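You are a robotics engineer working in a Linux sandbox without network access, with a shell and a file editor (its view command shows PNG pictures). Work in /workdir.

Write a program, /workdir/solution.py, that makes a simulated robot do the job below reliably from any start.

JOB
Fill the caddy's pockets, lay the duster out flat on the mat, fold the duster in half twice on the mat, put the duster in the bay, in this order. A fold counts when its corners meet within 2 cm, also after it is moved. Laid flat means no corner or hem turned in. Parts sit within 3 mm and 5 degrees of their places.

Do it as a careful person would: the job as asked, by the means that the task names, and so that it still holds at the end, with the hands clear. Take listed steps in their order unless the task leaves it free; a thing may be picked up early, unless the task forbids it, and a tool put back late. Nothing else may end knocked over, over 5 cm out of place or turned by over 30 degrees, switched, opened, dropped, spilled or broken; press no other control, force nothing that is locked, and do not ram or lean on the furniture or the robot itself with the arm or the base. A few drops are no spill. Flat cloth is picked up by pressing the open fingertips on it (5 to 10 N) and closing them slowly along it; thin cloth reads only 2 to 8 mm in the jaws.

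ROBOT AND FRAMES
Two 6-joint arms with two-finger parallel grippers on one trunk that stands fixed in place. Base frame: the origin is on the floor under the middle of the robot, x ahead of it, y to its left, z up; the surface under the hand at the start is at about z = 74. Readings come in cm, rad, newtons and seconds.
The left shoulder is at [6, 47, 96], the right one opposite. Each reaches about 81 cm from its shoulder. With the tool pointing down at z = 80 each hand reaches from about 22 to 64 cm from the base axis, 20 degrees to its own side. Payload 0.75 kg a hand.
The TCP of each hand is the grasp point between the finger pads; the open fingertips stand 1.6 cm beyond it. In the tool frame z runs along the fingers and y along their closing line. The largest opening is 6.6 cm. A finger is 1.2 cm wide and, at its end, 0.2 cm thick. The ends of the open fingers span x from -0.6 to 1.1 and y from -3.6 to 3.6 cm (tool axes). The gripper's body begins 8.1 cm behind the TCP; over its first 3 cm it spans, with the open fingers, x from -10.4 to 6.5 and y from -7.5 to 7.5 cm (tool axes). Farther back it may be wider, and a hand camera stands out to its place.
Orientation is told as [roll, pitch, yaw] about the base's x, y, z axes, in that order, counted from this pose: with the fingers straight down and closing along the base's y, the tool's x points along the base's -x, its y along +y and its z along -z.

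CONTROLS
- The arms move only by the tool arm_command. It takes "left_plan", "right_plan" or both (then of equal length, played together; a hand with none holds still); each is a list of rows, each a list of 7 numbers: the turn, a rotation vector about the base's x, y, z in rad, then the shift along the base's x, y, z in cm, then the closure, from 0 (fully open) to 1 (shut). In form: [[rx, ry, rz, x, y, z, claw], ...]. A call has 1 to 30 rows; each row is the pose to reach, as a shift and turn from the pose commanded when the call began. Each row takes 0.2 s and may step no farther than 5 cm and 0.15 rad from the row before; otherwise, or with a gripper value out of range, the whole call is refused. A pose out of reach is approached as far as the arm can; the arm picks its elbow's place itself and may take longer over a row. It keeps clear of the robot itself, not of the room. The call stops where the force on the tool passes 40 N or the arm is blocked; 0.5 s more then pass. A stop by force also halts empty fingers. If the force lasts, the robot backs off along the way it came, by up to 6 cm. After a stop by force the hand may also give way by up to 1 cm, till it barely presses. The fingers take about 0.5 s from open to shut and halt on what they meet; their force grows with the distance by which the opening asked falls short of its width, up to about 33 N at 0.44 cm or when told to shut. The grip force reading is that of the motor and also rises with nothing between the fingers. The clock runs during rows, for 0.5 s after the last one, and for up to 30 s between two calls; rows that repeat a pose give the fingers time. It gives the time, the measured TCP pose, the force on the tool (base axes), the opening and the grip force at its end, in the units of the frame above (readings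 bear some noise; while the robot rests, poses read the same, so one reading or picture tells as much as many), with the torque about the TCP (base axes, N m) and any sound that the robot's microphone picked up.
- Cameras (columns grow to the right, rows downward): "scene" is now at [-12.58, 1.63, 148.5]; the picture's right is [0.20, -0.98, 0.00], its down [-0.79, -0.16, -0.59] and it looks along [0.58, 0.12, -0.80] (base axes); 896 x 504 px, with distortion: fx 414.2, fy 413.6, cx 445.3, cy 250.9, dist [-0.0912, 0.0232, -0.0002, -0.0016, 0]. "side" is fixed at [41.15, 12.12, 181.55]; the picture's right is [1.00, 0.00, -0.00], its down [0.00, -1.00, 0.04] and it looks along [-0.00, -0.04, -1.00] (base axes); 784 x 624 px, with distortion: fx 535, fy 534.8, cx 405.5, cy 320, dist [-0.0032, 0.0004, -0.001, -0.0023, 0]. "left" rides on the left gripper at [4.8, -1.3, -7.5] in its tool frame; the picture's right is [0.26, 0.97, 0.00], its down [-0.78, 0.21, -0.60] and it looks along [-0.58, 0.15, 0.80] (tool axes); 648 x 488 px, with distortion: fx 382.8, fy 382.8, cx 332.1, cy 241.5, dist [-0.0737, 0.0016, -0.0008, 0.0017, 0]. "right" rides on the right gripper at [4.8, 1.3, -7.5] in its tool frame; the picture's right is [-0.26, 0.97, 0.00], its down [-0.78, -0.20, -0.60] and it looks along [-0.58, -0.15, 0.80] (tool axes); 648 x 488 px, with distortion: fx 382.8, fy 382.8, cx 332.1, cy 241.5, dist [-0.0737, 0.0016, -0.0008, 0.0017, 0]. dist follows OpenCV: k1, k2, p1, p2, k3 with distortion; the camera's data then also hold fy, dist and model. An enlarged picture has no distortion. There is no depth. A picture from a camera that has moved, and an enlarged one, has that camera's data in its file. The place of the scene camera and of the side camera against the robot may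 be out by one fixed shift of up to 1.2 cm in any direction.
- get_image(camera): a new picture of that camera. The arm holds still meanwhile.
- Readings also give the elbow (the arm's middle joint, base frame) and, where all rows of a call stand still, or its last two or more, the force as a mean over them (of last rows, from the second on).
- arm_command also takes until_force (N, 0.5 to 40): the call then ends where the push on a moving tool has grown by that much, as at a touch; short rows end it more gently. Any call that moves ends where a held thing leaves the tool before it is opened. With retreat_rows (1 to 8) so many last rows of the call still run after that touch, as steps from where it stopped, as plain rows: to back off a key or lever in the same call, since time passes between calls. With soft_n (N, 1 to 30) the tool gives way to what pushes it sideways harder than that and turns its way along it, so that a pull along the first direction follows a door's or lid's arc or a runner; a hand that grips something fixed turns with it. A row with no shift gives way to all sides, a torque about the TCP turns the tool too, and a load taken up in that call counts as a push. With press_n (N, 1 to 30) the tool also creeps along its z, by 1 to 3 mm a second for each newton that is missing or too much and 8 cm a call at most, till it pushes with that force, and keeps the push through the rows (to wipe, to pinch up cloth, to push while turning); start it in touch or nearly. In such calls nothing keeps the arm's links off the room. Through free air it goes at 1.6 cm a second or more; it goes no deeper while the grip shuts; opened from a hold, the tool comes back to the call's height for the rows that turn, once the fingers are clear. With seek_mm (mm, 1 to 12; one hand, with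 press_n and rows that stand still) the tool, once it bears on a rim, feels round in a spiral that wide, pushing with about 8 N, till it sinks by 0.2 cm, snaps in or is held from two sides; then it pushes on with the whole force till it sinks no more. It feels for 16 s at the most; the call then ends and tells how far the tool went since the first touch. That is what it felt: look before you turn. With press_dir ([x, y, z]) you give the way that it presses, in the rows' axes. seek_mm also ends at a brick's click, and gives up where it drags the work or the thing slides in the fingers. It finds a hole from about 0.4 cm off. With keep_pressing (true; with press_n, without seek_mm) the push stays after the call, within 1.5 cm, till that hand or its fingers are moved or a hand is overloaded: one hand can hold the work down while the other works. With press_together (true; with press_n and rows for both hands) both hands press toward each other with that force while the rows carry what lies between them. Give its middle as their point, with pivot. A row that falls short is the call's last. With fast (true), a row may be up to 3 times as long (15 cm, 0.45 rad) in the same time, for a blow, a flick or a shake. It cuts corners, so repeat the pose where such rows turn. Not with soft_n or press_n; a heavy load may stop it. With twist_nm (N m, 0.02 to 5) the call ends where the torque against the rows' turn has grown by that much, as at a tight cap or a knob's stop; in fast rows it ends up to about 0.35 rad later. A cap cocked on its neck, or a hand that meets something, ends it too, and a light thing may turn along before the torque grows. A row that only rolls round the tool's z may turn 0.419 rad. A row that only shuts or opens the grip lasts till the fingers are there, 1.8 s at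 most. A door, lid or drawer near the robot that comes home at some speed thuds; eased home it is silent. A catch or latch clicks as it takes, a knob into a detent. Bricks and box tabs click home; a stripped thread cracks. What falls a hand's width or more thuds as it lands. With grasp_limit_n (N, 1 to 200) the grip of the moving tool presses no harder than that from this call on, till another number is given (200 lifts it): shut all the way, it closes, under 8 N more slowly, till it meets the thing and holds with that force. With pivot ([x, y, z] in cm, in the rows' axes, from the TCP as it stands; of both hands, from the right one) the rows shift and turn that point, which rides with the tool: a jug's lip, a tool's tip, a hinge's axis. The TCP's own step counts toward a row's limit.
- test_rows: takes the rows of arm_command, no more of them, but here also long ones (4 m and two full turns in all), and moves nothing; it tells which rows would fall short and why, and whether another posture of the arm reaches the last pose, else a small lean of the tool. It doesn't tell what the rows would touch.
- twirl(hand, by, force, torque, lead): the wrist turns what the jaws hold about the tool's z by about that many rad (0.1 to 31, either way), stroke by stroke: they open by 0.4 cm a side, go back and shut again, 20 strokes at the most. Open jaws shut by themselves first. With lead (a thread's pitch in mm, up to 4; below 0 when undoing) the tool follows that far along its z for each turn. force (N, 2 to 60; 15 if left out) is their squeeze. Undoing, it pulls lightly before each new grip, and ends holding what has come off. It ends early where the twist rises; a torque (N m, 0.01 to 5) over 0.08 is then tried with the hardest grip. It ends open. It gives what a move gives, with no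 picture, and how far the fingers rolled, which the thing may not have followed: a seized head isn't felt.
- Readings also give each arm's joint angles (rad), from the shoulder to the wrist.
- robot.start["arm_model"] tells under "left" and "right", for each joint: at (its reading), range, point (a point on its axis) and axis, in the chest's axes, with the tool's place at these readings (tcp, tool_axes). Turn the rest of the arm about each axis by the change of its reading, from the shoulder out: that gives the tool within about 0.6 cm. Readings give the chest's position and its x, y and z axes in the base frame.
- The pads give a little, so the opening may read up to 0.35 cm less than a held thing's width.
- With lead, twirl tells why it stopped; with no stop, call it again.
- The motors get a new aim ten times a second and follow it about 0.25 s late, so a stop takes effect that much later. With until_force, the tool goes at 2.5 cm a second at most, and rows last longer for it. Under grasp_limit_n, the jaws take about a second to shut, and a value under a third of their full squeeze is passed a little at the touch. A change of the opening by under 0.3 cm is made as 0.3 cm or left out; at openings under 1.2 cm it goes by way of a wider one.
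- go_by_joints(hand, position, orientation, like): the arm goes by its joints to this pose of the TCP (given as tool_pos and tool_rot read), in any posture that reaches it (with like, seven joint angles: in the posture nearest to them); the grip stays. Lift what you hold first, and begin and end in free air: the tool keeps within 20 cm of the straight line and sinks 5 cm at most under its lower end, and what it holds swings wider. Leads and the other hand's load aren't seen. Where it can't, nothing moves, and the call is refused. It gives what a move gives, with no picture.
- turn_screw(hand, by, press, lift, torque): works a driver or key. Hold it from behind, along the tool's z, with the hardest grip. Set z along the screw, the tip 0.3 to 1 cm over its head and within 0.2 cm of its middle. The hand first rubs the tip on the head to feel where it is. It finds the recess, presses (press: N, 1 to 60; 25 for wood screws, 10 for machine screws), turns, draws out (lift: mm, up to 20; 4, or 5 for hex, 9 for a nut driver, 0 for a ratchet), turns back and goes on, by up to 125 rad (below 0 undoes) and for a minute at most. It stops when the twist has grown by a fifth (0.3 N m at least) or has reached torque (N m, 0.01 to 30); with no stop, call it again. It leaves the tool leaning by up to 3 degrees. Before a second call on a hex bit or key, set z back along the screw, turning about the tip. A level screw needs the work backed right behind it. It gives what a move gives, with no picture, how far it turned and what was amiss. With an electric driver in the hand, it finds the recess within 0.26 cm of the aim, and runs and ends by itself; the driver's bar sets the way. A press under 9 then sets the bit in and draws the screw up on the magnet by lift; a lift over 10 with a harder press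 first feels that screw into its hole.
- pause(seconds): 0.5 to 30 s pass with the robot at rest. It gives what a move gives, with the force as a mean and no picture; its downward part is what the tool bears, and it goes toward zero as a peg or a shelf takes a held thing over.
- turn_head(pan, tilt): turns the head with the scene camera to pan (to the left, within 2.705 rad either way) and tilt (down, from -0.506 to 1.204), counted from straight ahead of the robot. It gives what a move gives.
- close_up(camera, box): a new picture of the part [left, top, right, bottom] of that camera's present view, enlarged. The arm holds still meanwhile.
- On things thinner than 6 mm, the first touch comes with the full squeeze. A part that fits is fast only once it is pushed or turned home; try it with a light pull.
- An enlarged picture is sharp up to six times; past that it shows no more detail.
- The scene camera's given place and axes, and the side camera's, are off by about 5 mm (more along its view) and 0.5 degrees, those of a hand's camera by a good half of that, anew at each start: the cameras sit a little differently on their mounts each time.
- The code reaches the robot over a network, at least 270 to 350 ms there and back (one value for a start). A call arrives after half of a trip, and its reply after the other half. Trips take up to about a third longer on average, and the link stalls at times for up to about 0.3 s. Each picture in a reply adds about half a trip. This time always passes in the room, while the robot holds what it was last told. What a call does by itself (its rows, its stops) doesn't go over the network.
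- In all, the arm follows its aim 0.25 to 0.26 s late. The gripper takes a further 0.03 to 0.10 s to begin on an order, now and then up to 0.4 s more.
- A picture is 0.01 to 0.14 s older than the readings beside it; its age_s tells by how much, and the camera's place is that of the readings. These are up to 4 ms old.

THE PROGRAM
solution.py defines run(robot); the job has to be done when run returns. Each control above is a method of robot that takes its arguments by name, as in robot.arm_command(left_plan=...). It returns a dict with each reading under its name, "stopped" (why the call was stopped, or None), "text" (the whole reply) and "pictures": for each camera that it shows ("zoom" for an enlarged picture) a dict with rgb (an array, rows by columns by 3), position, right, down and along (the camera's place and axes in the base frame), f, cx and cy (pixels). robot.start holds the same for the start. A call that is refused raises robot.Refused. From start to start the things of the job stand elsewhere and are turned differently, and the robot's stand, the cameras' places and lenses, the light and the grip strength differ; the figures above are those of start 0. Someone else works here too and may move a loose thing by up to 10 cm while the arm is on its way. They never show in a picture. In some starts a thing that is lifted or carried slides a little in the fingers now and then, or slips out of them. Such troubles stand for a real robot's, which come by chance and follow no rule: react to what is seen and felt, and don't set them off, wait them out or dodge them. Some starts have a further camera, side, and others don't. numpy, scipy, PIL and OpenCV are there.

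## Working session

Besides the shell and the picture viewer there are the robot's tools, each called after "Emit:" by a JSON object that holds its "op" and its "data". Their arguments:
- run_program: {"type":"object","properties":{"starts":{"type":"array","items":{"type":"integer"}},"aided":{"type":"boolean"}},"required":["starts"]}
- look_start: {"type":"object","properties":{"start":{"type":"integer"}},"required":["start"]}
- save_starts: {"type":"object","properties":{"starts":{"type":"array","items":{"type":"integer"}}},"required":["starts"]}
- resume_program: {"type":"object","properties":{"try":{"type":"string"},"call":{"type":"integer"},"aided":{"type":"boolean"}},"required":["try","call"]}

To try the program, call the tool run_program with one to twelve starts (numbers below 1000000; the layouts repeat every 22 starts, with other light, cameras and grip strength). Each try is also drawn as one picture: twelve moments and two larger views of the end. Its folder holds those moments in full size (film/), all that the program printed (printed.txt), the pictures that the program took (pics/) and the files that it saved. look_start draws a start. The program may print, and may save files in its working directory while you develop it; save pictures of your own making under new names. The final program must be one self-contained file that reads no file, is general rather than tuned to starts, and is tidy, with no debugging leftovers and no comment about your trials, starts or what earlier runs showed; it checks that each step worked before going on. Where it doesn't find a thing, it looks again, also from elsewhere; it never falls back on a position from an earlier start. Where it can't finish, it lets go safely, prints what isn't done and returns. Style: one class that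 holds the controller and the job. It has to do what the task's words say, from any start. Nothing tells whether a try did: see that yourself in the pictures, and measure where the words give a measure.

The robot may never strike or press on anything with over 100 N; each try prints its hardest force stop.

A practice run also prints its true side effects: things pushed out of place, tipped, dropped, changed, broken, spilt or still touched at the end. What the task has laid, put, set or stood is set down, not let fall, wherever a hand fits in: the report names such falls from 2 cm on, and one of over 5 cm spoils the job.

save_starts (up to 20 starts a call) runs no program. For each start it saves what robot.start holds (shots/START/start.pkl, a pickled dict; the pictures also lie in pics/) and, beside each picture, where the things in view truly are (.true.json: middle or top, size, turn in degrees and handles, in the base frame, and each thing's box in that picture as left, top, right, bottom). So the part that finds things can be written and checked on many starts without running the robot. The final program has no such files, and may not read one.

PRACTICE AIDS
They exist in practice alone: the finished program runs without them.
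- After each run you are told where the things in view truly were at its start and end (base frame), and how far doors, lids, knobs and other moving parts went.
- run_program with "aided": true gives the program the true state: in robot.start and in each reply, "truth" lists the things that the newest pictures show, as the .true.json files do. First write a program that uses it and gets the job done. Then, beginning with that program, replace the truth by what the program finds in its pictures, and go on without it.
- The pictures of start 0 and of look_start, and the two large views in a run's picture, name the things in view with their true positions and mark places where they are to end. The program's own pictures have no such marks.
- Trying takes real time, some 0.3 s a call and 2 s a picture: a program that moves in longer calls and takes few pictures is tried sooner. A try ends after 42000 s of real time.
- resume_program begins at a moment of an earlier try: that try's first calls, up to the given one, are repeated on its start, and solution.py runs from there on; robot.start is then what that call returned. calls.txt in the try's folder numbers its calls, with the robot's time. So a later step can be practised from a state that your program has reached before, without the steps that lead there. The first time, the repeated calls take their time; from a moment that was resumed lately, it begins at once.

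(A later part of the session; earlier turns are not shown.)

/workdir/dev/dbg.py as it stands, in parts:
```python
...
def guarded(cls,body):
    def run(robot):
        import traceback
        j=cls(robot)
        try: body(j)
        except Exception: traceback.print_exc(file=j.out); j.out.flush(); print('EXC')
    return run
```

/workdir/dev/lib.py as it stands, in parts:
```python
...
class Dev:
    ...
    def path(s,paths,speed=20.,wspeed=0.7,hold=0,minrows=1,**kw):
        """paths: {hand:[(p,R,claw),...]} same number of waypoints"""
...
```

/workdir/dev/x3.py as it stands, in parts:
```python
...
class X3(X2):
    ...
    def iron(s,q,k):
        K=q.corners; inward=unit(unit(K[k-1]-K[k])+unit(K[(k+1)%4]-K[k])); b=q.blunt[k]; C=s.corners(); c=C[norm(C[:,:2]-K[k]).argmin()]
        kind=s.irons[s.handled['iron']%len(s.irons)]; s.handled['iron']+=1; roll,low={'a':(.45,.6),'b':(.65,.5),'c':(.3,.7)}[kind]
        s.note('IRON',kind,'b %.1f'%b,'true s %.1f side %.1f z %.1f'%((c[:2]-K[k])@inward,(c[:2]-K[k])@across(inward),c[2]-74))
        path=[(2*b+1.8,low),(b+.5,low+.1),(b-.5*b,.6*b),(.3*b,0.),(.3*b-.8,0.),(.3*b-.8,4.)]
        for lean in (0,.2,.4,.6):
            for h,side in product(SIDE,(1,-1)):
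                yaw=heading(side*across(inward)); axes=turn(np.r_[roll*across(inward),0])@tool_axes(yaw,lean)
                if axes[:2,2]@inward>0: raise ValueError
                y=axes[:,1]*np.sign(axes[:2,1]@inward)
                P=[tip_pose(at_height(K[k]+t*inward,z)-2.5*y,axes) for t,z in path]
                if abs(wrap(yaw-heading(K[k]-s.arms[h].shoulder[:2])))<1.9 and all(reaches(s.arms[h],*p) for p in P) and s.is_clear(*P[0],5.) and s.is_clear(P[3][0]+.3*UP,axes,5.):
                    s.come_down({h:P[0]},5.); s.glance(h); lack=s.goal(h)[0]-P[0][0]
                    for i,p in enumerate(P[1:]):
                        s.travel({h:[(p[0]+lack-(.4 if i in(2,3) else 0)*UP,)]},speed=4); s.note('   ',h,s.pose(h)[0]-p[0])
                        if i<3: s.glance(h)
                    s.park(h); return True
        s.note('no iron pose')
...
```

```bash
cd /workdir; cat src/f_duster.py
```

```text
    # ------------------------------------------------------------ handling cloth

    def tip(self, hand):
        place, axes = self.pose(hand)
        return place + tip_offset(axes)

    def is_clear(self, place, axes, gap):
        """Whether the gripper keeps off the table, the robot's deck and the back of the bench."""
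        points = body(place, axes, gap)
        x, height = points[:, 0], points[:, 2] - TABLE
        base = min(norm(points[:, :2] - arm.shoulder[:2]).min() for arm in self.arms.values())
        return not (np.any(height[16:] < 0.7) or np.any((x < 18.3) & (height < 9.5)) or base < 11.8
                    or np.any((x > self.mat.centre[0] + 22 + 0.3 * height) & (height < 28)))

    def stance(self, hand, spot, yaw, lean=0.0, gap=4.5, roll=0.0):
        """A pose with the fingertips at the spot, leaning as near to the given angle as can be."""
        for tried in sorted(np.arange(-0.5, 0.78, 0.06), key=lambda angle: abs(angle - lean)):
            pose = tip_pose(spot, turn(np.r_[roll * toward(yaw), 0]) @ tool_axes(yaw, tried))
            if (reaches(self.arms[hand], *pose) and self.is_clear(*pose, gap)
                    and clearance(body(*pose, gap), self.blocks()) > 1.0):
                return pose
        return None

    def reaching(self, hand, spot, height, yaw, lean=0.0):
        """A pose with the fingertips at the spot: tilted and turned away from the shoulder as far as needed."""
        spot = at_height(spot, height)
        out = unit((spot - self.arms[hand].shoulder)[:2])
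        twist = wrap(heading(out) - yaw)
        for short in np.arange(0, 30, 1.5):
            for tilt, share in sorted(product(np.arange(0, 1.2, 0.04), (0, 0.1, 0.25)), key=lambda c: c[0] + 3 * c[1]):
                axes = turn(tilt * np.r_[-across(out), 0]) @ tool_axes(yaw + share * twist, lean)
                pose = tip_pose(spot - np.r_[short * out, 0], axes)
                if reaches(self.arms[hand], *pose) and self.is_clear(*pose, 0.0):
                    return pose
        return self.goal(hand)

    def carry(self, paths, speed=14.0, **options):
        """Lead the fingertips through waypoints (spot, height, yaw, lean)."""
        return self.travel({hand: [self.reaching(hand, *point) for point in path] for hand, path in paths.items()},
                           speed=speed, **options)

    def lay_down(self, paths, speed=14.0):
        """Carry the fingertips down through waypoints, making up on the way for how high they really are."""
        for points in zip(*paths.values()):
            poses = {hand: self.reaching(hand, *point) for hand, point in zip(paths, points)}
            self.travel({hand: [(place + (self.goal(hand)[0] - self.pose(hand)[0]) * UP, axes)]
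                         for hand, (place, axes) in poses.items()}, speed=speed)

    def correct(self, poses, deeper=0.0):
        """Add what the tools lack of these poses to their command."""
        paths = {}
        for hand, (place, axes) in poses.items():
            now, goal = self.pose(hand), self.goal(hand)
            paths[hand] = [(goal[0] + place - now[0] - deeper * UP, axes @ now[1].T @ goal[1])]
        self.travel(paths, speed=6, rest=1)

    def come_down(self, poses, gap, clear=8.0):
        """Bring open fingers over these poses, and gently down into them."""
        paths = {}
        for hand, (place, axes) in poses.items():
            start = self.goal(hand)[0]
            paths[hand] = [(np.r_[start[:2], max(start[2], place[2] + clear)],), (place + clear * UP, axes, gap),
                           (place + 1.5 * UP,)]
        self.travel(paths, rest=1)
        self.correct(poses, -0.6)
        self.correct(poses)

    def gather(self, hands, slide=np.zeros(3), **options):
        """Shut the fingers slowly along the cloth."""
        paths = {}
        for hand in hands:
            place, gap = self.goal(hand)[0], self.gap[hand]
            steps = [gap] * (4 if options else 1) + list(np.arange(gap - 0.65, 1.6, -0.65)) + [1.3, 0.55, 0.0]
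            paths[hand] = [(place + slide * (1 - step / gap), None, step) for step in steps]
        self.travel(paths, **options)

    def holds_cloth(self, hand):
        return self.opening(hand) > 0.08

    def take_up(self, hands):
        """Raise a pinch a little, and grip anew where the fingers have jammed short of full force."""
        low = {hand: self.pose(hand)[0] for hand in hands}
        self.travel({hand: [(self.goal(hand)[0] + 2.8 * UP,)] for hand in hands}, speed=8, rest=1)
        for hand in hands:
            self.aim[hand][0][2] = self.reading(hand)[0][2] + 0.7
        for _ in range(3):
            weak = [hand for hand in hands if self.holds_cloth(hand) and self.state[hand + "_grasp_force"] < 12]
            if not weak:
                break
            self.travel({hand: [(low[hand] + 0.3 * UP,), (), (None, None, 1.3), (None, None, 0.0), self.goal(hand)]
                         for hand in weak}, rest=1)

    def pinch(self, poses, gap=4.5, inward=None):
        """Press the open fingertips on the cloth and pinch it up. True if every hand has it.

        A hand that comes up empty tries again, a little nearer to the inward point if one is given.
        """
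        empty = dict(poses)
        for _ in range(3):
            self.come_down(empty, gap)
            self.gather(empty, press_n=4, press_dir=[0, 0, -1])
            self.take_up(empty)
            empty = {hand: (place if inward is None else place + np.r_[1.2 * unit(inward - place[:2]), 0], axes)
                     for hand, (place, axes) in empty.items() if not self.holds_cloth(hand)}
            if not empty:
                break
        return all(map(self.holds_cloth, poses))

    def straddle(self, hand, pose, gap):
        """Shut the fingers on what stands up between them, without pressing on the cloth below."""
        self.come_down({hand: pose}, gap, 5.0)
        self.gather([hand])
        self.take_up([hand])

    def smooth_out(self, hands, sweep):
        """Set a pinch down and open the fingers along the cloth, so that it lies flat again."""
        self.correct({hand: (self.pose(hand)[0] + (TABLE + 0.15 - self.tip(hand)[2]) * UP, self.pose(hand)[1])
                      for hand in hands}, 0.3)
        self.travel({hand: [(self.goal(hand)[0] + np.r_[sweep, 0], None, 4.5)] for hand in hands}, rows=4, rest=1)
        self.park(*hands)

    def let_go(self, hands, sweep=np.zeros(2)):
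        """Open the fingers and draw them out of the cloth."""
        paths = {}
        for hand in hands:
            place = self.goal(hand)[0]
            paths[hand] = [(None, None, 2.2), (place + np.r_[sweep, 0.5], None, 3.2), (place + np.r_[1.3 * sweep, 7],)]
        self.travel(paths, speed=8)
        self.park(*hands)

    # ------------------------------------------------------------ opening the duster

    def see_duster(self):
        """The duster's outline from an enlarged picture, looking round for it if need be."""
        bench, region = square(self.mat.centre, [25, 62]), square(self.work_centre(False), [25, 30])
        for _ in range(3):
            duster = find_duster(self.scene(at_height(region, 0.0)), bench)
            if duster and duster.whole:
                return duster
            duster = find_duster(self.scene(), bench)
            if duster:
                region = square(duster.centre, 27)
        return duster

    def work_centre(self, on_mat=True):
        """The place for the open duster that both arms reach best: wholly on the mat, or anywhere near it."""
        room = np.full(2, MAT_HALF - CLOTH / 2 - 1.5) if on_mat else np.array([5.5, 14.0])
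        return np.clip([43.5, 0.0], self.mat.centre - room, self.mat.centre + room)

    def pinch_near(self, hand, duster, tip, yaw, lean, within):
        """The best pinch at an outline's tip with both fingertips well on the cloth, and its cost."""
        offsets = np.mgrid[-7:7.1:0.35, -7:7.1:0.35].reshape(2, -1).T
        middles = tip.spot + offsets[depth_in(duster.outline, tip.spot + offsets) > 1.2]
        parallax = np.clip(4 * tip.rough - 0.6, 0, 1.5) * unit(tip.spot - duster.view.place[:2])
        options = []
        for change in np.linspace(-within, within, 13):
            ends = square([0, 0], [1.05, 2.25], yaw + change)
            depth = depth_in(duster.outline, middles + np.vstack([ends, ends + parallax])[:, None]).min(0)
            costs = norm(middles - tip.spot) + 6 * np.maximum(0.7 - depth, 0)
            if len(costs):
                options.append((costs.min() + 1.2 * abs(change), middles[costs.argmin()], yaw + change))
        for cost, middle, facing in sorted(options, key=lambda option: option[0]):
            pose = self.stance(hand, at_height(middle, 0.3), facing, lean)
            if pose:
                return Bag(pose=pose, cost=cost, yaw=facing)
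        return None

    def pinch_pair(self, duster, tips):
        """Pinches for both hands at two tips of the outline, facing one another, or None."""
        line = np.pi / 2 + wrap(heading(tips[LEFT].spot - tips[RIGHT].spot) - np.pi / 2)
        if abs(line - np.pi / 2) > 1.9:
            return None
        for lean in (0.3, 0.7):
            grips = {hand: self.pinch_near(hand, duster, tips[hand], line - np.pi * (hand == LEFT), lean, 1.5)
                     for hand in SIDE}
            if not all(grips.values()):
                return None
            if cdist(*(body(*grip.pose, 4.5) for grip in grips.values())).min() > 3:
                return grips
        return None

    def best_pair(self, duster, tips, whim):
        """The best two-handed pass that the arms can make, or None. With some whim it isn't always the same."""
        pairs = [(pair_merit(duster, a, b) + whim * self.dice.random(), a, b)
                 for a, b in permutations(tips, 2) if norm(a.spot - b.spot) > 14]
        best = None
        for merit, a, b in sorted(pairs, key=lambda pair: -pair[0])[:24]:
            grips = self.pinch_pair(duster, {LEFT: a, RIGHT: b}) if best is None or merit > best.merit else None
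            if grips:
                merit -= 0.02 * sum(max(grip.cost - 3.5, 0) for grip in grips.values())
                if best is None or merit > best.merit:
                    best = Bag(merit=merit, grips=grips, way=np.sign((duster.centre - a.spot) @ across(a.spot - b.spot)))
        return best

    def best_single(self, duster, tips):
        """The tip that is most likely a corner, as a hand and its pinch."""
        for tip in sorted(tips, key=lambda tip: -tip.odds - 0.02 * norm(tip.spot - duster.centre)):
            for hand in SIDE:
                grip = self.pinch_near(hand, duster, tip, heading(tip.spot - self.arms[hand].shoulder[:2]), 0.0, 1.5)
                if grip:
                    return hand, grip
        return None

    def apart(self, lines):
        """Waypoints for both hands at the ends of level lines (centre, width, height, and heading if not along y)."""
        paths = {hand: [] for hand in SIDE}
        for (centre, width, height, *line), hand in product(lines, SIDE):
            line, lean = line[0] if line else np.pi / 2, float(np.interp(width, [12, 22], [0.75, 0.3]))
            paths[hand].append((centre + SIDE[hand] * width / 2 * toward(line), height, line - np.pi * (hand == LEFT), lean))
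        return paths

    def hand_span(self):
        return float(norm(self.tip(LEFT) - self.tip(RIGHT)))

    def hang_between(self, centre, width, height, **options):
        """Lift what both hands hold, and swing it square to the robot."""
        left, right = self.tip(LEFT)[:2], self.tip(RIGHT)[:2]
        start, twist = (left + right) / 2, wrap(heading(left - right) - np.pi / 2)
        self.carry(self.apart([(start + part ** 2 * (centre - start), width, part * height,
                                np.pi / 2 + twist * (1 - part ** 2)) for part in np.linspace(0.25, 1, 4)]), **options)

    def pull_taut(self, centre, width, height):
        """Draw the hands apart till the cloth holds them back."""
        while width < 42 and width - self.hand_span() < 1.7 and all(map(self.holds_cloth, SIDE)):
            width += 2.0
            self.carry(self.apart([(centre, width, height)]), rest=1)
        return self.hand_span() + 0.8

    def spread(self, way, on_mat):
        """Hang the duster between both hands and lay it down, moving this way along x."""
        centre, width, way = self.work_centre(False), self.hand_span() + 0.8, np.array([way, 0])
        self.hang_between(centre - 8 * way, width, 30.0)
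        width = self.pull_taut(centre - 8 * way, width, 30.0)
        end, top = self.work_centre(on_mat) + (CLOTH / 2 - 4.8) * way, 27.0 if on_mat else 29.0
        end[1] = max(end[1], self.mat.centre[1] - 27 + width / 2)
        self.carry(self.apart([(end - (top + 3) * way, width, top)]), rest=3)
        self.lay_down(self.apart([(end - back * way, width, height) for back, height in ((16, 14), (4, 3.2), (0, 1.0))]))
        self.smooth_out(SIDE, 2.6 * way)
        self.laid = [end + [0, side * width / 2] for side in (1, -1)]

    def trail(self, duster, hand, grip):
        """Hang the duster from one pinch, so that it untwists, and trail it across the bench."""
        if not self.pinch({hand: grip.pose}, inward=duster.centre):
            self.park(hand)
            return
        start, end = self.work_centre(False) + {LEFT: [[1, -16], [-6, 22]], RIGHT: [[11, 14], [-10, -12]]}[hand]
        yaw = heading(start - self.arms[hand].shoulder[:2])
        self.carry({hand: [(self.tip(hand), 15.0, grip.yaw), ((self.tip(hand)[:2] + start) / 2, 36.0, yaw),
                           (start, 36.0, yaw)]}, speed=16)
        self.lay_down({hand: [(start + part * (end - start), height, yaw)
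                              for part, height in ((0.5, 19.0), (0.9, 4.5), (1.0, 1.5))]})
        self.smooth_out([hand], 1.5 * unit(end - start))
        self.laid = [end, end]

    def turn_out(self, duster, shape, corner):
        """Grip a corner that stands up by its faces and turn the duster over, which bends it straight."""
        out = toward(shape.yaw + (corner + 0.5) * np.pi / 2)
        spot = square(shape.centre, shape.size / 2, shape.yaw)[corner] - 2.3 * out
        hems = [(hand, other, Bag(spot=shape.corners[(corner + step) % 4], rough=0.0))
                for hand, other in permutations(SIDE) for step in (1, -1)]
        for hand, other, mate in sorted(hems, key=lambda hem: SIDE[hem[0]] * (hem[2].spot - spot)[1])[:3]:
            facing = heading(mate.spot - spot)
            pose = self.stance(hand, at_height(spot, 0.75), facing + wrap(heading(across(out)) - facing, np.pi), 0.3, 5.5)
            grip = self.pinch_near(other, duster, mate, facing + np.pi, 0.3, 0.5)
            if pose and grip:
                self.straddle(hand, pose, 5.5)
                self.pinch({other: grip.pose}, inward=duster.centre)
                self.spread(np.sign(SIDE[hand] * (shape.centre - spot) @ across(mate.spot - spot)), False)
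                return True
        return False

    def open_further(self, duster, shape, stuck):
        """One pass toward a flat duster: between both hands if they can take it, else from one."""
        corner, tips = turned_in(shape), outline_tips(duster, self.laid)
        self.handled["turned in"] += corner is not None
        if corner is not None and self.handled["turned in"] % 3 != 1 and self.turn_out(duster, shape, corner):
            return
        afresh = self.laid is None or (stuck % 4 == 3 and duster.area < 0.7 * CLOTH ** 2)
        plan = None if afresh else self.best_pair(duster, tips, 0.1 * min(stuck, 3))
        single = None if plan else self.best_single(duster, tips)
        if single:
            self.trail(duster, *single)
        elif plan and not self.pinch({hand: grip.pose for hand, grip in plan.grips.items()}, inward=duster.centre):
            self.smooth_out(SIDE, [0, 0])
        elif plan:
            self.spread(plan.way if corner is None else -plan.way, corner is None and duster.area > 0.8 * CLOTH ** 2)

    def lay_flat(self):
        """Open the duster pass by pass till it lies flat on the mat. The pinches for its first fold, or None."""
        largest, stuck = 0.0, 0
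        while self.handled["passes"] < MOST_PASSES:
            self.handled["passes"] += 1
            duster = self.see_duster()
            if duster is None:
                return None
            shape = fit_rectangle(duster.outline)
            poses = self.first_fold_pinches(shape)
            if poses:
                return poses
            largest, stuck = (duster.area, 0) if duster.area > largest + 20 else (largest, stuck + 1)
            self.open_further(duster, shape, stuck)
        return None

    # ------------------------------------------------------------ folding

    def is_on_mat(self, shape):
        return bool(np.abs((shape.corners - self.mat.centre) @ about_z(self.mat.yaw)[:2, :2]).max() < MAT_HALF + 0.3)

    def first_fold_pinches(self, shape):
        """Pinches at both ends of the flat duster's middle line, or None if it doesn't lie right."""
        if not (has_shape(shape, CLOTH, CLOTH, 1.0) and self.is_on_mat(shape) and abs(shape.yaw) < 0.35):
            return None
        far_left, near_left, near_right, far_right = shape.corners
        ends = {}
        for hand, far, near in ((LEFT, far_left, near_left), (RIGHT, far_right, near_right)):
            slack = np.clip(CLOTH - 0.2 - norm(far - near), 0, 1) * np.sign(self.laid[0][0] - shape.centre[0])
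            ends[hand] = (far + near) / 2 + (0.2 + slack / 2) * unit(far - near)
        line = heading(ends[LEFT] - ends[RIGHT])
        poses = {hand: self.stance(hand, at_height(ends[hand] - 2.2 * SIDE[hand] * toward(line), 0.3),
                                   line - np.pi * (hand == LEFT), 0.3) for hand in SIDE}
        return poses if all(poses.values()) else None

    def fold_lengthwise(self, poses):
        """Hang the duster from its middle line and lay it down with the crease toward the robot."""
        if not self.pinch(poses):
            self.smooth_out(SIDE, [0, 0])
            return
        width = self.hand_span() + 0.8
        end = np.array([np.clip(42, *(self.mat.centre[0] + np.array([-8, 8]))) - 6.0, self.work_centre()[1]])
        self.hang_between(end + [16, 0], width, 15.5, speed=10, rest=3)
        self.lay_down(self.apart([(end + [back, 0], width, height) for back, height in ((12, 12), (2, 3), (0, 1))]), 10)
        self.let_go(SIDE, np.array([-3.0, 0]))
        self.laid = [end + [0, side * width / 2] for side in (1, -1)]

    def fold_across(self, shape):
        """Fold the strip in half toward the caddy.

        A pinch takes only the upper layer, except at the crease. So a ridge is raised there first;
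        it runs across both layers, and the fingers then close on it at the strip's middle.
        """
        hand = LEFT if shape.centre[1] > 5 else RIGHT
        out = toward(shape.yaw)
        middle = shape.centre + 0.4 * across(out)
        crease = self.stance(hand, at_height(middle - (shape.size[0] / 2 - 1.7) * out, 0.3), shape.yaw, gap=6.5)
        ridge = self.stance(hand, at_height(middle, 0.45), shape.yaw)
        if not (crease and ridge and self.pinch({hand: crease}, 6.5)):
            self.park(hand)
            return
        self.travel({hand: [(crease[0] + 4 * UP,), (crease[0] + 0.3 * UP,), (None, None, 2.0), (crease[0] + 6 * UP,)]}, speed=7)
        self.straddle(hand, ridge, 4.5)
        if self.opening(hand) < 0.34:
            self.smooth_out([hand], [0, 0])
            return
        end = np.array([middle[0], self.work_centre()[1] - 12])
        self.carry({hand: [(middle, 11.0, shape.yaw), (end + [0, 15], 15.5, 0.0)]}, speed=10, rest=3)
        self.lay_down({hand: [(end + [0, back], height, 0.0) for back, height in ((11, 12), (2, 3.5), (0, 1.2))]}, 10)
        self.let_go([hand], np.array([0, -3.0]))
        self.laid = [end + [side * CLOTH / 4, 0] for side in (1, -1)]

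    def see_shape(self):
        duster = self.see_duster()
        return duster and fit_rectangle(duster.outline)

    def fold_twice(self):
        """Lay the duster flat and fold it, beginning anew where a fold goes wrong. The packet's shape, or None."""
        for poses in iter(self.lay_flat, None):
            self.fold_lengthwise(poses)
            shape = self.see_shape()
            for _ in range(3):
                if not (shape and is_strip(shape) and self.is_on_mat(shape)):
                    break
                self.fold_across(shape)
                shape = self.see_shape()
                if shape and is_packet(shape) and self.is_on_mat(shape):
                    return shape
        return None

    # ------------------------------------------------------------ stowing

    def bay_centre(self):
        return placed(self.caddy, [BAY_MIDDLE, 0, 0])[:2]

    def scoop(self, shape):
        """Grip all layers of the packet at its last crease: one finger slides under it as the two close."""
        inward = across(toward(shape.yaw))
        spot = shape.centre - (shape.size[1] / 2 - 1.45) * inward - 0.4 * toward(shape.yaw)
        pose = self.stance(RIGHT, at_height(spot, 0.25), shape.yaw, roll=0.11)
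        if pose is None:
            return False
        self.come_down({RIGHT: pose}, 4.5)
        self.correct({RIGHT: pose}, 0.5)
        self.gather([RIGHT], np.r_[2.25 * inward, 0])
        self.take_up([RIGHT])
        if self.opening(RIGHT) < 0.34:
            self.smooth_out([RIGHT], [0, 0])
            return False
        return True

    def lay_in_bay(self, shape):
        """Lead the packet low over the bench, so that its layers keep together, and into the bay."""
        bay, yaw, start = self.bay_centre(), heading(self.caddy[1][:, 0]), self.tip(RIGHT)[:2]
        left = across(toward(yaw))
        self.carry({RIGHT: [(start + [0.2 * (bay[0] - start[0]), -3], 4.0, shape.yaw),
                            ([bay[0], max(start[1] - 12, bay[1] + 20)], 6.0, yaw),
                            (bay + 16 * left, 7.0, yaw), (bay + 5 * left, 7.0, yaw)]}, speed=10)
        self.lay_down({RIGHT: [(bay - 2 * left, 5.0, yaw), (bay - 5.5 * left, 2.0, yaw)]}, 8)
        self.let_go([RIGHT], -left)

    def is_stowed(self):
        """Whether the hand's camera shows the folded duster lying within the bay."""
        bay, yaw = self.bay_centre(), heading(self.caddy[1][:, 0])
        self.move(RIGHT, *self.viewpoint(RIGHT, bay), FULL_GAP, speed=22, rest=3)
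        duster = find_duster(self.glance(RIGHT), square(bay + toward(yaw), BAY_HALF + 2, yaw), FLOOR + 0.8)
        self.park(RIGHT)
        if duster is None:
            return False
        shape = fit_rectangle(duster.outline)
        over = (np.abs((duster.outline - bay) @ about_z(yaw)[:2, :2]) - BAY_HALF).max()
        self.note(f"BAY {shape.centre - bay} {shape.size} {shape.blunt} {shape.stray:.2f} over {over:.2f}")
        return over < 0.5 and has_shape(shape, CLOTH / 2, CLOTH / 2, 2.0)

    def stow(self, shape):
        """Put the packet in the bay, taking it up again while it stays folded. True once it lies there."""
        for _ in range(4):
            if self.locate_caddy() and self.scoop(shape):
                self.lay_in_bay(shape)
                if self.is_stowed():
                    return True
            shape = self.see_shape()
            if not (shape and is_packet(shape)):
                break
        return False

    # ------------------------------------------------------------ the whole job

    def prepare(self):
        """Level the scene camera and calibrate both arms on the mat."""
        self.park(LEFT, RIGHT)
        if not self.find_table():
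            return False
        for hand in (RIGHT, LEFT):
            calibrated = self.calibrate(hand)
            self.park(hand)
            if not calibrated:
                return False
        return True

    def work(self):
        """Do the steps in their order, and tell what is left undone."""
        if not self.prepare():
            return ["all of the job: the mat wasn't seen well enough"]
        undone_steps = [] if self.fill_caddy() else ["filling the caddy's pockets"]
        if self.caddy is None:
            return ["all of the job: the caddy wasn't found"]
        for packet in iter(self.fold_twice, None):
            if self.stow(packet):
                return undone_steps
        return undone_steps + ["laying the duster flat, folding it and putting it in the bay"]
```

```bash
cd /workdir; python3 - <<'E'
s=open('dev/x3.py').read()
s=s.replace("for lean in (0,.2,.4,.6):\n            for h,side in product(SIDE,(1,-1)):","for roll,lean in product((roll,.3,.15),(0,.2,.4,.6)):\n            for h,side in product(SIDE,(1,-1)):")
open('dev/x3.py','w').write(s)
E
cat > solution.py <<'E'
import sys; sys.path.insert(0,'/workdir/dev')
from x3 import *
run=guarded(X3,main)
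E
cat /tmp/t.py | head -30; python3 -c "import solution"
```

```text
import sys; sys.path.insert(0,'/workdir/dev')
from fake import *
from x3 import *
j,r,E=fake(X3,11,'048_start11',[104]); j.lands,j.f1,j.f2,j.irons,j.redos='K',['vh'],[T(A)],'abc',[(4.,.7,'x')]; j.stuck=0
for n in (104,125,177,363):
    r.pics=[E[n]]; j.laid=E[n]['laid']; d=j.see_duster(); q=fit_quad(d.outline); j.note('ear',j.ear(q))
    for k in range(4): q.blunt[k]=1.7; j.iron(q,k)
    if n==104: j.step(d,fit_quad(d.outline))
r.pics=[E[220]]
d=j.see_duster(); j.fold_lengthwise(j.flat_pinches(fit_quad(d.outline))); r.pics=[E[237]]; sh=j.see_shape(); j.err1('f1'); j.fold_across(sh); r.pics=[E[264]]; j.redo(j.see_shape(),0)
print(''.join(l for l in open('log.txt') if '    ' not in l[:30]))
```

Emit:
{"op": "run_program", "data": {"starts": [6,7,8,9,10,11,12,13,14,15,16,19], "aided": true}}

```text
start 6: the program ran to its end; ended at 930 s after 391 calls; force stops 0; side effects: none; picture: runs/049_start6/film.png
truly, at the start (base frame, cm): lens cleaner bottle middle [55.9, -19.0, 78.8], turned -47.0 degrees; pocket line tester middle [63.9, -13.0, 77.4], turned 171.0 degrees; pocket torch middle [38.2, -18.5, 77.8], turned -133.0 degrees; fuse case middle [26.8, -19.7, 75.8], turned -63.0 degrees; spare lock relay middle [34.0, -12.8, 75.9], turned -172.0 degrees; spare push switch middle [54.7, -10.7, 75.8], turned -81.0 degrees; small screw pot middle [44.7, -15.7, 76.0], turned 146.0 degrees; duster middle [51.2, 34.7, 76.0], its own corners [[53.4, 42.4, 74.1], [51.2, 35.6, 74.1], [43.3, 24.2, 74.1], [58.2, 30.8, 74.1]], 24% lying open; mat top [44.6, 9.0, 74.0], turned -90.0 degrees; bay top [50.6, -37.5, 74.4], turned -90.0 degrees
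truly, at the end (base frame, cm): lens cleaner bottle middle [55.9, -19.0, 78.8], turned -47.0 degrees; pocket line tester middle [63.9, -13.0, 77.4], turned 171.0 degrees; pocket torch middle [38.2, -18.5, 77.8], turned -133.0 degrees; fuse case middle [26.8, -19.7, 75.8], turned -63.0 degrees; spare lock relay middle [33.8, -13.8, 75.9], turned -173.0 degrees; spare push switch middle [54.6, -12.0, 75.2], turned -11.0 degrees; small screw pot middle [44.7, -15.7, 76.0], turned 146.0 degrees; duster middle [43.5, 6.0, 74.5], its own corners [[59.4, 17.0, 74.1], [56.0, 2.3, 74.4], [34.7, -0.8, 74.1], [30.4, 20.1, 74.1]], 72% lying open; mat top [44.6, 9.0, 74.0], turned -90.0 degrees; bay top [50.6, -37.5, 74.4], turned -90.0 degrees; service caddy middle [43.8, -37.5, 75.2], turned -90.0 degrees

start 7: the program ran to its end; ended at 904 s after 369 calls; force stops 0; side effects: none; picture: runs/049_start7/film.png
truly, at the start (base frame, cm): lens cleaner bottle middle [59.5, -10.6, 78.8], turned -138.0 degrees; pocket line tester middle [46.4, -14.8, 77.4], turned -9.0 degrees; pocket torch middle [38.8, -22.0, 77.8], turned -135.0 degrees; fuse case middle [52.8, -12.8, 75.8], turned 86.0 degrees; spare lock relay middle [37.9, -13.3, 75.9], turned 66.0 degrees; spare push switch middle [64.7, -23.0, 75.8], turned -119.0 degrees; small screw pot middle [51.3, -21.6, 76.1], turned -89.0 degrees; duster middle [53.2, 27.9, 76.1], its own corners [[57.1, 35.8, 74.1], [55.0, 26.6, 74.1], [46.3, 16.5, 74.1], [56.5, 23.4, 74.1]], 22% lying open; mat top [49.6, 9.0, 74.0], turned -90.0 degrees; bay top [55.6, -37.5, 74.4], turned -90.0 degrees
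truly, at the end (base frame, cm): lens cleaner bottle middle [64.3, -14.5, 75.6], turned -129.0 degrees; pocket line tester middle [46.4, -14.8, 77.4], turned -9.0 degrees; pocket torch middle [38.8, -22.0, 77.8], turned -135.0 degrees; fuse case middle [53.3, -13.6, 75.8], turned 82.0 degrees; spare lock relay middle [37.3, -13.9, 75.9], turned 68.0 degrees; spare push switch middle [64.7, -23.0, 75.8], turned -119.0 degrees; small screw pot middle [51.3, -21.6, 76.1], turned -89.0 degrees; duster middle [47.8, 8.2, 74.3], its own corners [[39.8, 23.0, 74.1], [60.1, 19.7, 74.1], [61.5, -6.0, 74.1], [34.7, -3.7, 75.1]], 83% lying open; mat top [49.6, 9.0, 74.0], turned -90.0 degrees; bay top [55.6, -37.5, 74.4], turned -90.0 degrees; service caddy middle [48.8, -37.5, 75.2], turned -90.0 degrees

start 8: the program ran to its end; ended at 946 s after 425 calls; force stops 0; side effects: none; picture: runs/049_start8/film.png
truly, at the start (base frame, cm): lens cleaner bottle middle [50.0, -10.5, 78.8], turned 179.0 degrees; pocket line tester middle [63.9, -12.5, 77.4], turned -72.0 degrees; pocket torch middle [44.1, -19.7, 77.8], turned -94.0 degrees; fuse case middle [38.9, -22.4, 75.8], turned -79.0 degrees; spare lock relay middle [38.3, -14.9, 75.9], turned -90.0 degrees; spare push switch middle [57.1, -19.7, 75.8], turned -139.0 degrees; small screw pot middle [50.4, -20.1, 76.0], turned -29.0 degrees; duster middle [48.5, 27.8, 76.0], its own corners [[53.3, 33.2, 74.1], [48.1, 28.1, 74.1], [39.0, 18.5, 74.1], [52.0, 21.5, 74.3]], 21% lying open; mat top [44.6, 9.0, 74.0], turned -90.0 degrees; bay top [50.6, -37.5, 74.4], turned -90.0 degrees; service caddy middle [43.8, -37.5, 75.2], turned -90.0 degrees
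truly, at the end (base frame, cm): lens cleaner bottle middle [61.7, -12.3, 75.6], turned -84.0 degrees; pocket line tester middle [67.8, -12.4, 77.4], turned -90.0 degrees; pocket torch middle [44.1, -19.7, 77.8], turned -94.0 degrees; fuse case middle [38.9, -22.4, 75.8], turned -79.0 degrees; spare lock relay middle [38.3, -14.9, 75.9], turned -90.0 degrees; spare push switch middle [57.1, -19.7, 75.8], turned -139.0 degrees; small screw pot middle [50.4, -20.1, 76.0], turned -29.0 degrees; duster middle [37.7, 9.8, 74.3], its own corners [[50.9, -4.6, 74.1], [50.0, 23.5, 74.1], [32.6, 24.2, 75.8], [29.6, -1.5, 74.2]], 79% lying open; mat top [44.6, 9.0, 74.0], turned -90.0 degrees; bay top [50.6, -37.5, 74.4], turned -90.0 degrees; service caddy middle [43.8, -37.5, 75.2], turned -90.0 degrees

start 9: the program ran to its end; ended at 877 s after 389 calls; force stops 0; side effects: none; picture: runs/049_start9/film.png
truly, at the start (base frame, cm): lens cleaner bottle middle [56.5, -36.7, 78.8], turned 165.0 degrees; pocket line tester middle [27.2, -33.4, 77.4], turned 69.0 degrees; pocket torch middle [35.5, -31.1, 77.8], turned 45.0 degrees; fuse case middle [42.3, -34.2, 75.8], turned 6.0 degrees; spare lock relay middle [41.6, -25.8, 75.9], turned 62.0 degrees; spare push switch middle [48.1, -28.5, 75.8], turned -164.0 degrees; small screw pot middle [50.2, -36.2, 76.0], turned -158.0 degrees; duster middle [39.4, 13.9, 75.5], its own corners [[44.1, 20.2, 74.1], [40.2, 14.9, 74.1], [29.0, 5.1, 74.1], [29.5, 14.5, 74.1]], 28% lying open; mat top [39.6, -6.0, 74.0], turned -90.0 degrees; bay top [45.6, -52.5, 74.4], turned -90.0 degrees; service caddy middle [38.8, -52.5, 75.2], turned -90.0 degrees; leaflet middle [74.3, -35.7, 87.3], turned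 -87.0 degrees
truly, at the end (base frame, cm): lens cleaner bottle middle [56.5, -36.7, 78.8], turned 165.0 degrees; pocket line tester middle [27.2, -33.4, 77.4], turned 69.0 degrees; pocket torch middle [35.5, -31.1, 77.8], turned 45.0 degrees; fuse case middle [42.3, -34.2, 75.8], turned 6.0 degrees; spare lock relay middle [41.6, -25.8, 75.9], turned 62.0 degrees; spare push switch middle [48.1, -28.5, 75.8], turned -164.0 degrees; small screw pot middle [50.2, -36.2, 76.0], turned -158.0 degrees; duster middle [42.4, -3.6, 74.3], its own corners [[27.5, -17.9, 74.4], [29.1, 11.0, 74.1], [55.8, 10.3, 75.7], [49.4, -17.3, 74.2]], 88% lying open; mat top [39.6, -6.0, 74.0], turned -90.0 degrees; bay top [45.6, -52.5, 74.4], turned -90.0 degrees; service caddy middle [38.8, -52.5, 75.2], turned -90.0 degrees

start 10: the program ran to its end; ended at 1052 s after 463 calls; force stops 0; side effects: none; picture: runs/049_start10/film.png
truly, at the start (base frame, cm): lens cleaner bottle middle [61.5, -38.7, 78.8], turned 29.0 degrees; pocket line tester middle [45.7, -34.6, 77.4], turned -109.0 degrees; pocket torch middle [37.1, -32.2, 77.8], turned -14.0 degrees; fuse case middle [31.1, -37.2, 75.8], turned 63.0 degrees; spare lock relay middle [45.7, -40.9, 75.9], turned -56.0 degrees; spare push switch middle [55.4, -42.5, 75.8], turned -163.0 degrees; small screw pot middle [39.2, -42.2, 76.0], turned -98.0 degrees; duster middle [38.5, 9.7, 75.9], its own corners [[43.8, 17.6, 74.1], [40.8, 9.6, 74.1], [26.8, 6.2, 74.1], [40.3, 2.4, 75.1]], 24% lying open; mat top [44.6, -11.0, 74.0], turned -90.0 degrees; bay top [50.6, -57.5, 74.4], turned -90.0 degrees; service caddy middle [43.8, -57.5, 75.2], turned -90.0 degrees
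truly, at the end (base frame, cm): lens cleaner bottle middle [61.5, -38.7, 78.8], turned 29.0 degrees; pocket line tester middle [45.5, -38.2, 77.4], turned -93.0 degrees; pocket torch middle [37.1, -32.2, 77.8], turned -14.0 degrees; fuse case middle [31.1, -37.2, 75.8], turned 63.0 degrees; spare lock relay middle [45.7, -42.7, 75.9], turned -58.0 degrees; spare push switch middle [55.4, -42.5, 75.8], turned -163.0 degrees; small screw pot middle [39.2, -42.2, 76.0], turned -98.0 degrees; duster middle [40.0, -8.2, 74.2], its own corners [[24.9, 3.5, 74.1], [30.0, -20.0, 74.1], [55.4, -21.6, 75.2], [52.4, 6.5, 74.5]], 95% lying open; mat top [44.6, -11.0, 74.0], turned -90.0 degrees; bay top [50.6, -57.5, 74.4], turned -90.0 degrees; service caddy middle [43.8, -57.5, 75.2], turned -90.0 degrees

start 11: the program ran to its end; ended at 953 s after 433 calls; force stops 2, the hardest at 41 N; side effects: none; picture: runs/049_start11/film.png
truly, at the start (base frame, cm): lens cleaner bottle middle [52.9, -33.0, 78.8], turned -82.0 degrees; pocket line tester middle [62.5, -37.3, 77.4], turned 138.0 degrees; pocket torch middle [45.5, -42.7, 77.8], turned -114.0 degrees; fuse case middle [38.9, -41.5, 75.8], turned -76.0 degrees; spare lock relay middle [36.7, -32.0, 75.9], turned -160.0 degrees; spare push switch middle [51.2, -42.2, 75.8], turned -40.0 degrees; small screw pot middle [28.0, -35.2, 76.0], turned -100.0 degrees; duster middle [40.7, 12.4, 75.7], its own corners [[41.3, 20.7, 74.1], [41.4, 12.7, 74.1], [39.2, -1.1, 74.1], [45.5, 12.8, 78.3]], 23% lying open; mat top [44.6, -11.0, 74.0], turned -90.0 degrees; bay top [50.6, -57.5, 74.4], turned -90.0 degrees; service caddy middle [43.8, -57.5, 75.2], turned -90.0 degrees
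truly, at the end (base frame, cm): lens cleaner bottle middle [52.6, -33.6, 78.8], turned -79.0 degrees; pocket line tester middle [62.5, -37.3, 77.4], turned 138.0 degrees; pocket torch middle [45.5, -42.7, 77.8], turned -114.0 degrees; fuse case middle [38.9, -41.5, 75.8], turned -76.0 degrees; spare lock relay middle [36.7, -32.0, 75.9], turned -160.0 degrees; spare push switch middle [51.2, -42.2, 75.8], turned -40.0 degrees; small screw pot middle [28.0, -35.2, 76.0], turned -100.0 degrees; duster middle [37.4, -12.2, 74.3], its own corners [[38.1, 1.2, 74.3], [52.9, -0.9, 74.1], [47.2, -28.8, 74.2], [28.2, -21.3, 74.2]], 78% lying open; mat top [44.6, -11.0, 74.0], turned -90.0 degrees; bay top [50.6, -57.5, 74.4], turned -90.0 degrees; service caddy middle [43.8, -57.5, 75.2], turned -90.0 degrees

start 12: the program ran to its end; ended at 987 s after 441 calls; force stops 0; side effects: none; picture: runs/049_start12/film.png
truly, at the start (base frame, cm): lens cleaner bottle middle [30.0, -17.7, 78.8], turned 174.0 degrees; pocket line tester middle [49.3, -16.9, 77.4], turned 47.0 degrees; pocket torch middle [58.8, -18.7, 77.8], turned -39.0 degrees; fuse case middle [30.2, -11.8, 75.8], turned -26.0 degrees; spare lock relay middle [38.2, -14.1, 75.9], turned 53.0 degrees; spare push switch middle [33.9, -23.2, 75.8], turned -62.0 degrees; small screw pot middle [42.3, -21.2, 76.0], turned -55.0 degrees; duster middle [49.3, 30.1, 75.7], its own corners [[49.4, 39.1, 74.1], [49.1, 31.1, 74.1], [46.9, 16.3, 74.1], [53.1, 29.9, 78.3]], 23% lying open; mat top [44.6, 9.0, 74.0], turned -90.0 degrees; bay top [50.6, -37.5, 74.4], turned -90.0 degrees; service caddy middle [43.8, -37.5, 75.2], turned -90.0 degrees
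truly, at the end (base frame, cm): lens cleaner bottle middle [30.0, -17.7, 78.8], turned 174.0 degrees; pocket line tester middle [49.3, -16.9, 77.4], turned 47.0 degrees; pocket torch middle [58.8, -18.7, 77.8], turned -39.0 degrees; fuse case middle [29.8, -13.1, 75.8], turned -12.0 degrees; spare lock relay middle [38.2, -14.1, 75.9], turned 53.0 degrees; spare push switch middle [33.9, -23.2, 75.8], turned -62.0 degrees; small screw pot middle [42.3, -21.2, 76.0], turned -55.0 degrees; duster middle [40.4, 5.8, 74.3], its own corners [[31.2, 21.2, 74.2], [26.2, -6.0, 75.8], [54.6, -9.2, 74.4], [47.8, 18.7, 74.1]], 86% lying open; mat top [44.6, 9.0, 74.0], turned -90.0 degrees; bay top [50.6, -37.5, 74.4], turned -90.0 degrees; service caddy middle [43.8, -37.5, 75.2], turned -90.0 degrees

start 13: the program ran to its end; ended at 1001 s after 446 calls; force stops 0; side effects: none; picture: runs/049_start13/film.png
truly, at the start (base frame, cm): lens cleaner bottle middle [37.5, -38.2, 78.8], turned -21.0 degrees; pocket line tester middle [43.2, -41.3, 77.4], turned -94.0 degrees; pocket torch middle [62.9, -43.1, 77.8], turned -32.0 degrees; fuse case middle [31.1, -31.7, 75.8], turned 34.0 degrees; spare lock relay middle [45.8, -33.5, 75.9], turned 110.0 degrees; spare push switch middle [60.8, -34.4, 75.8], turned -40.0 degrees; small screw pot middle [27.8, -39.3, 76.0], turned -7.0 degrees; duster middle [50.4, 15.9, 75.9], its own corners [[53.9, 23.5, 74.1], [53.9, 15.9, 74.1], [42.9, 4.3, 74.1], [55.6, 15.5, 74.6]], 24% lying open; mat top [44.6, -11.0, 74.0], turned -90.0 degrees; bay top [50.6, -57.5, 74.4], turned -90.0 degrees; service caddy middle [43.8, -57.5, 75.2], turned -90.0 degrees
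truly, at the end (base frame, cm): lens cleaner bottle middle [37.5, -38.2, 78.8], turned -21.0 degrees; pocket line tester middle [43.2, -41.3, 77.4], turned -94.0 degrees; pocket torch middle [62.9, -43.1, 77.8], turned -32.0 degrees; fuse case middle [31.1, -31.7, 75.8], turned 34.0 degrees; spare lock relay middle [45.8, -33.5, 75.9], turned 110.0 degrees; spare push switch middle [60.8, -34.4, 75.8], turned -40.0 degrees; small screw pot middle [27.8, -39.3, 76.0], turned -7.0 degrees; duster middle [44.2, -8.6, 74.3], its own corners [[59.4, -22.6, 74.1], [30.0, -23.2, 74.6], [29.6, 6.0, 74.4], [52.4, 4.3, 74.2]], 92% lying open; mat top [44.6, -11.0, 74.0], turned -90.0 degrees; bay top [50.6, -57.5, 74.4], turned -90.0 degrees; service caddy middle [43.8, -57.5, 75.2], turned -90.0 degrees

start 14: the program ran to its end; ended at 939 s after 442 calls; force stops 1, the hardest at 42 N; side effects: none; picture: runs/049_start14/film.png
truly, at the start (base frame, cm): lens cleaner bottle middle [22.9, -17.9, 78.8], turned 139.0 degrees; pocket line tester middle [35.0, -18.8, 77.4], turned 17.0 degrees; pocket torch middle [52.2, -17.6, 77.8], turned 60.0 degrees; fuse case middle [26.5, -24.2, 75.8], turned 11.0 degrees; spare lock relay middle [56.8, -26.5, 75.9], turned 84.0 degrees; spare push switch middle [44.8, -15.5, 75.8], turned -152.0 degrees; small screw pot middle [35.6, -26.9, 76.1], turned -70.0 degrees; duster middle [43.9, 25.0, 75.7], its own corners [[46.9, 32.7, 74.1], [45.3, 23.6, 74.1], [36.9, 13.8, 74.1], [46.8, 16.6, 75.0]], 20% lying open; mat top [39.6, 4.0, 74.0], turned -90.0 degrees; bay top [45.6, -42.5, 74.4], turned -90.0 degrees; service caddy middle [38.8, -42.5, 75.2], turned -90.0 degrees; leaflet middle [71.9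, -21.0, 87.3], turned -97.0 degrees
truly, at the end (base frame, cm): lens cleaner bottle middle [22.8, -18.0, 78.8], turned 140.0 degrees; pocket line tester middle [37.5, -16.4, 75.3], turned -13.0 degrees; pocket torch middle [61.6, -14.3, 75.3], turned -21.0 degrees; fuse case middle [26.5, -24.2, 75.8], turned 11.0 degrees; spare lock relay middle [56.8, -26.5, 75.9], turned 84.0 degrees; spare push switch middle [44.8, -15.5, 75.8], turned -152.0 degrees; small screw pot middle [35.6, -26.9, 76.1], turned -70.0 degrees; duster middle [41.0, 2.5, 74.2], its own corners [[55.2, -12.5, 74.1], [54.7, 15.6, 75.4], [27.6, 17.4, 74.1], [26.9, -10.4, 75.0]], 96% lying open; mat top [39.6, 4.0, 74.0], turned -90.0 degrees; bay top [45.6, -42.5, 74.4], turned -90.0 degrees; service caddy middle [38.8, -42.5, 75.2], turned -90.0 degrees

start 15: the program ran to its end; ended at 885 s after 381 calls; force stops 1, the hardest at 42 N; side effects: none; picture: runs/049_start15/film.png
truly, at the start (base frame, cm): lens cleaner bottle middle [55.0, -20.8, 78.8], turned -138.0 degrees; pocket line tester middle [56.4, -13.2, 77.4], turned 142.0 degrees; pocket torch middle [46.7, -13.9, 77.8], turned 29.0 degrees; fuse case middle [29.2, -11.9, 75.8], turned 87.0 degrees; spare lock relay middle [38.7, -11.1, 75.9], turned 4.0 degrees; spare push switch middle [26.9, -19.3, 75.8], turned 97.0 degrees; small screw pot middle [39.8, -20.1, 76.1], turned -78.0 degrees; duster middle [48.0, 26.2, 75.6], its own corners [[52.1, 34.2, 74.1], [48.4, 26.8, 74.1], [36.9, 17.6, 74.1], [53.7, 22.4, 74.1]], 25% lying open; mat top [44.6, 9.0, 74.0], turned -90.0 degrees; bay top [50.6, -37.5, 74.4], turned -90.0 degrees; service caddy middle [43.8, -37.5, 75.2], turned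 -90.0 degrees; leaflet middle [80.1, -20.6, 87.3], turned -89.0 degrees
truly, at the end (base frame, cm): lens cleaner bottle middle [55.3, -21.1, 78.8], turned -139.0 degrees; pocket line tester middle [60.0, -13.3, 77.4], turned 125.0 degrees; pocket torch middle [51.1, -17.5, 75.3], turned 52.0 degrees; fuse case middle [29.2, -12.8, 75.8], turned 89.0 degrees; spare lock relay middle [38.6, -11.2, 75.9], turned 5.0 degrees; spare push switch middle [26.9, -19.3, 75.8], turned 97.0 degrees; small screw pot middle [39.8, -20.1, 76.1], turned -78.0 degrees; duster middle [41.0, 7.0, 74.3], its own corners [[29.4, -6.1, 74.1], [28.4, 19.5, 74.1], [55.4, 21.8, 74.4], [54.3, -7.3, 75.6]], 89% lying open; mat top [44.6, 9.0, 74.0], turned -90.0 degrees; bay top [50.6, -37.5, 74.4], turned -90.0 degrees; service caddy middle [43.8, -37.5, 75.2], turned -90.0 degrees

start 16: the program ran to its end; ended at 925 s after 409 calls; force stops 0; side effects: none; picture: runs/049_start16/film.png
truly, at the start (base frame, cm): lens cleaner bottle middle [29.9, -28.0, 78.8], turned -121.0 degrees; pocket line tester middle [24.9, -36.0, 77.4], turned 55.0 degrees; pocket torch middle [54.7, -33.1, 77.8], turned -50.0 degrees; fuse case middle [22.1, -28.8, 75.8], turned 62.0 degrees; spare lock relay middle [42.2, -36.0, 75.9], turned -58.0 degrees; spare push switch middle [48.0, -27.8, 75.8], turned 69.0 degrees; small screw pot middle [41.6, -26.9, 76.1], turned -113.0 degrees; duster middle [43.1, 17.9, 75.9], its own corners [[47.3, 25.4, 74.1], [42.8, 18.2, 74.1], [32.7, 9.8, 74.1], [48.9, 13.4, 74.1]], 24% lying open; mat top [39.6, -6.0, 74.0], turned -90.0 degrees; bay top [45.6, -52.5, 74.4], turned -90.0 degrees; service caddy middle [38.8, -52.5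, 75.2], turned -90.0 degrees
truly, at the end (base frame, cm): lens cleaner bottle middle [29.9, -28.0, 78.8], turned -121.0 degrees; pocket line tester middle [24.9, -36.0, 77.4], turned 55.0 degrees; pocket torch middle [54.7, -33.1, 77.8], turned -50.0 degrees; fuse case middle [22.1, -28.8, 75.8], turned 62.0 degrees; spare lock relay middle [42.2, -36.0, 75.9], turned -58.0 degrees; spare push switch middle [51.5, -29.7, 75.2], turned -180.0 degrees; small screw pot middle [41.6, -26.9, 76.1], turned -113.0 degrees; duster middle [38.8, -2.1, 74.3], its own corners [[52.7, 12.8, 74.9], [24.5, 10.5, 75.3], [27.7, -17.8, 74.2], [51.6, -15.4, 74.1]], 94% lying open; mat top [39.6, -6.0, 74.0], turned -90.0 degrees; bay top [45.6, -52.5, 74.4], turned -90.0 degrees; service caddy middle [38.8, -52.5, 75.2], turned -90.0 degrees

start 19: the program ran to its end; ended at 1059 s after 475 calls; force stops 0; side effects: none; picture: runs/049_start19/film.png
truly, at the start (base frame, cm): lens cleaner bottle middle [48.2, -26.8, 78.8], turned -78.0 degrees; pocket line tester middle [58.1, -34.8, 77.4], turned -50.0 degrees; pocket torch middle [25.1, -37.3, 77.8], turned -61.0 degrees; fuse case middle [26.7, -26.5, 75.8], turned -90.0 degrees; spare lock relay middle [32.0, -32.7, 75.9], turned -41.0 degrees; spare push switch middle [25.8, -32.1, 75.8], turned -52.0 degrees; small screw pot middle [40.0, -33.8, 76.0], turned -48.0 degrees; duster middle [42.5, 11.9, 75.8], its own corners [[41.7, 21.5, 74.1], [45.6, 11.9, 74.1], [39.5, -1.9, 74.1], [49.7, 12.2, 74.1]], 27% lying open; mat top [39.6, -6.0, 74.0], turned -90.0 degrees; bay top [45.6, -52.5, 74.4], turned -90.0 degrees; service caddy middle [38.8, -52.5, 75.2], turned -90.0 degrees; leaflet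 middle [73.1, -24.1, 87.3], turned -88.0 degrees
truly, at the end (base frame, cm): lens cleaner bottle middle [48.2, -26.8, 78.8], turned -78.0 degrees; pocket line tester middle [58.1, -34.8, 77.4], turned -50.0 degrees; pocket torch middle [25.1, -37.3, 77.8], turned -61.0 degrees; fuse case middle [25.7, -27.8, 75.8], turned -89.0 degrees; spare lock relay middle [32.0, -32.7, 75.9], turned -41.0 degrees; spare push switch middle [25.8, -32.1, 75.8], turned -52.0 degrees; small screw pot middle [40.0, -33.8, 76.0], turned -48.0 degrees; duster middle [40.7, -4.8, 74.2], its own corners [[25.6, -19.1, 74.7], [54.7, -18.5, 74.1], [55.4, 9.9, 74.4], [28.2, 7.2, 74.8]], 98% lying open; mat top [39.6, -6.0, 74.0], turned -90.0 degrees; bay top [45.6, -52.5, 74.4], turned -90.0 degrees; service caddy middle [38.8, -52.5, 75.2], turned -90.0 degrees
```

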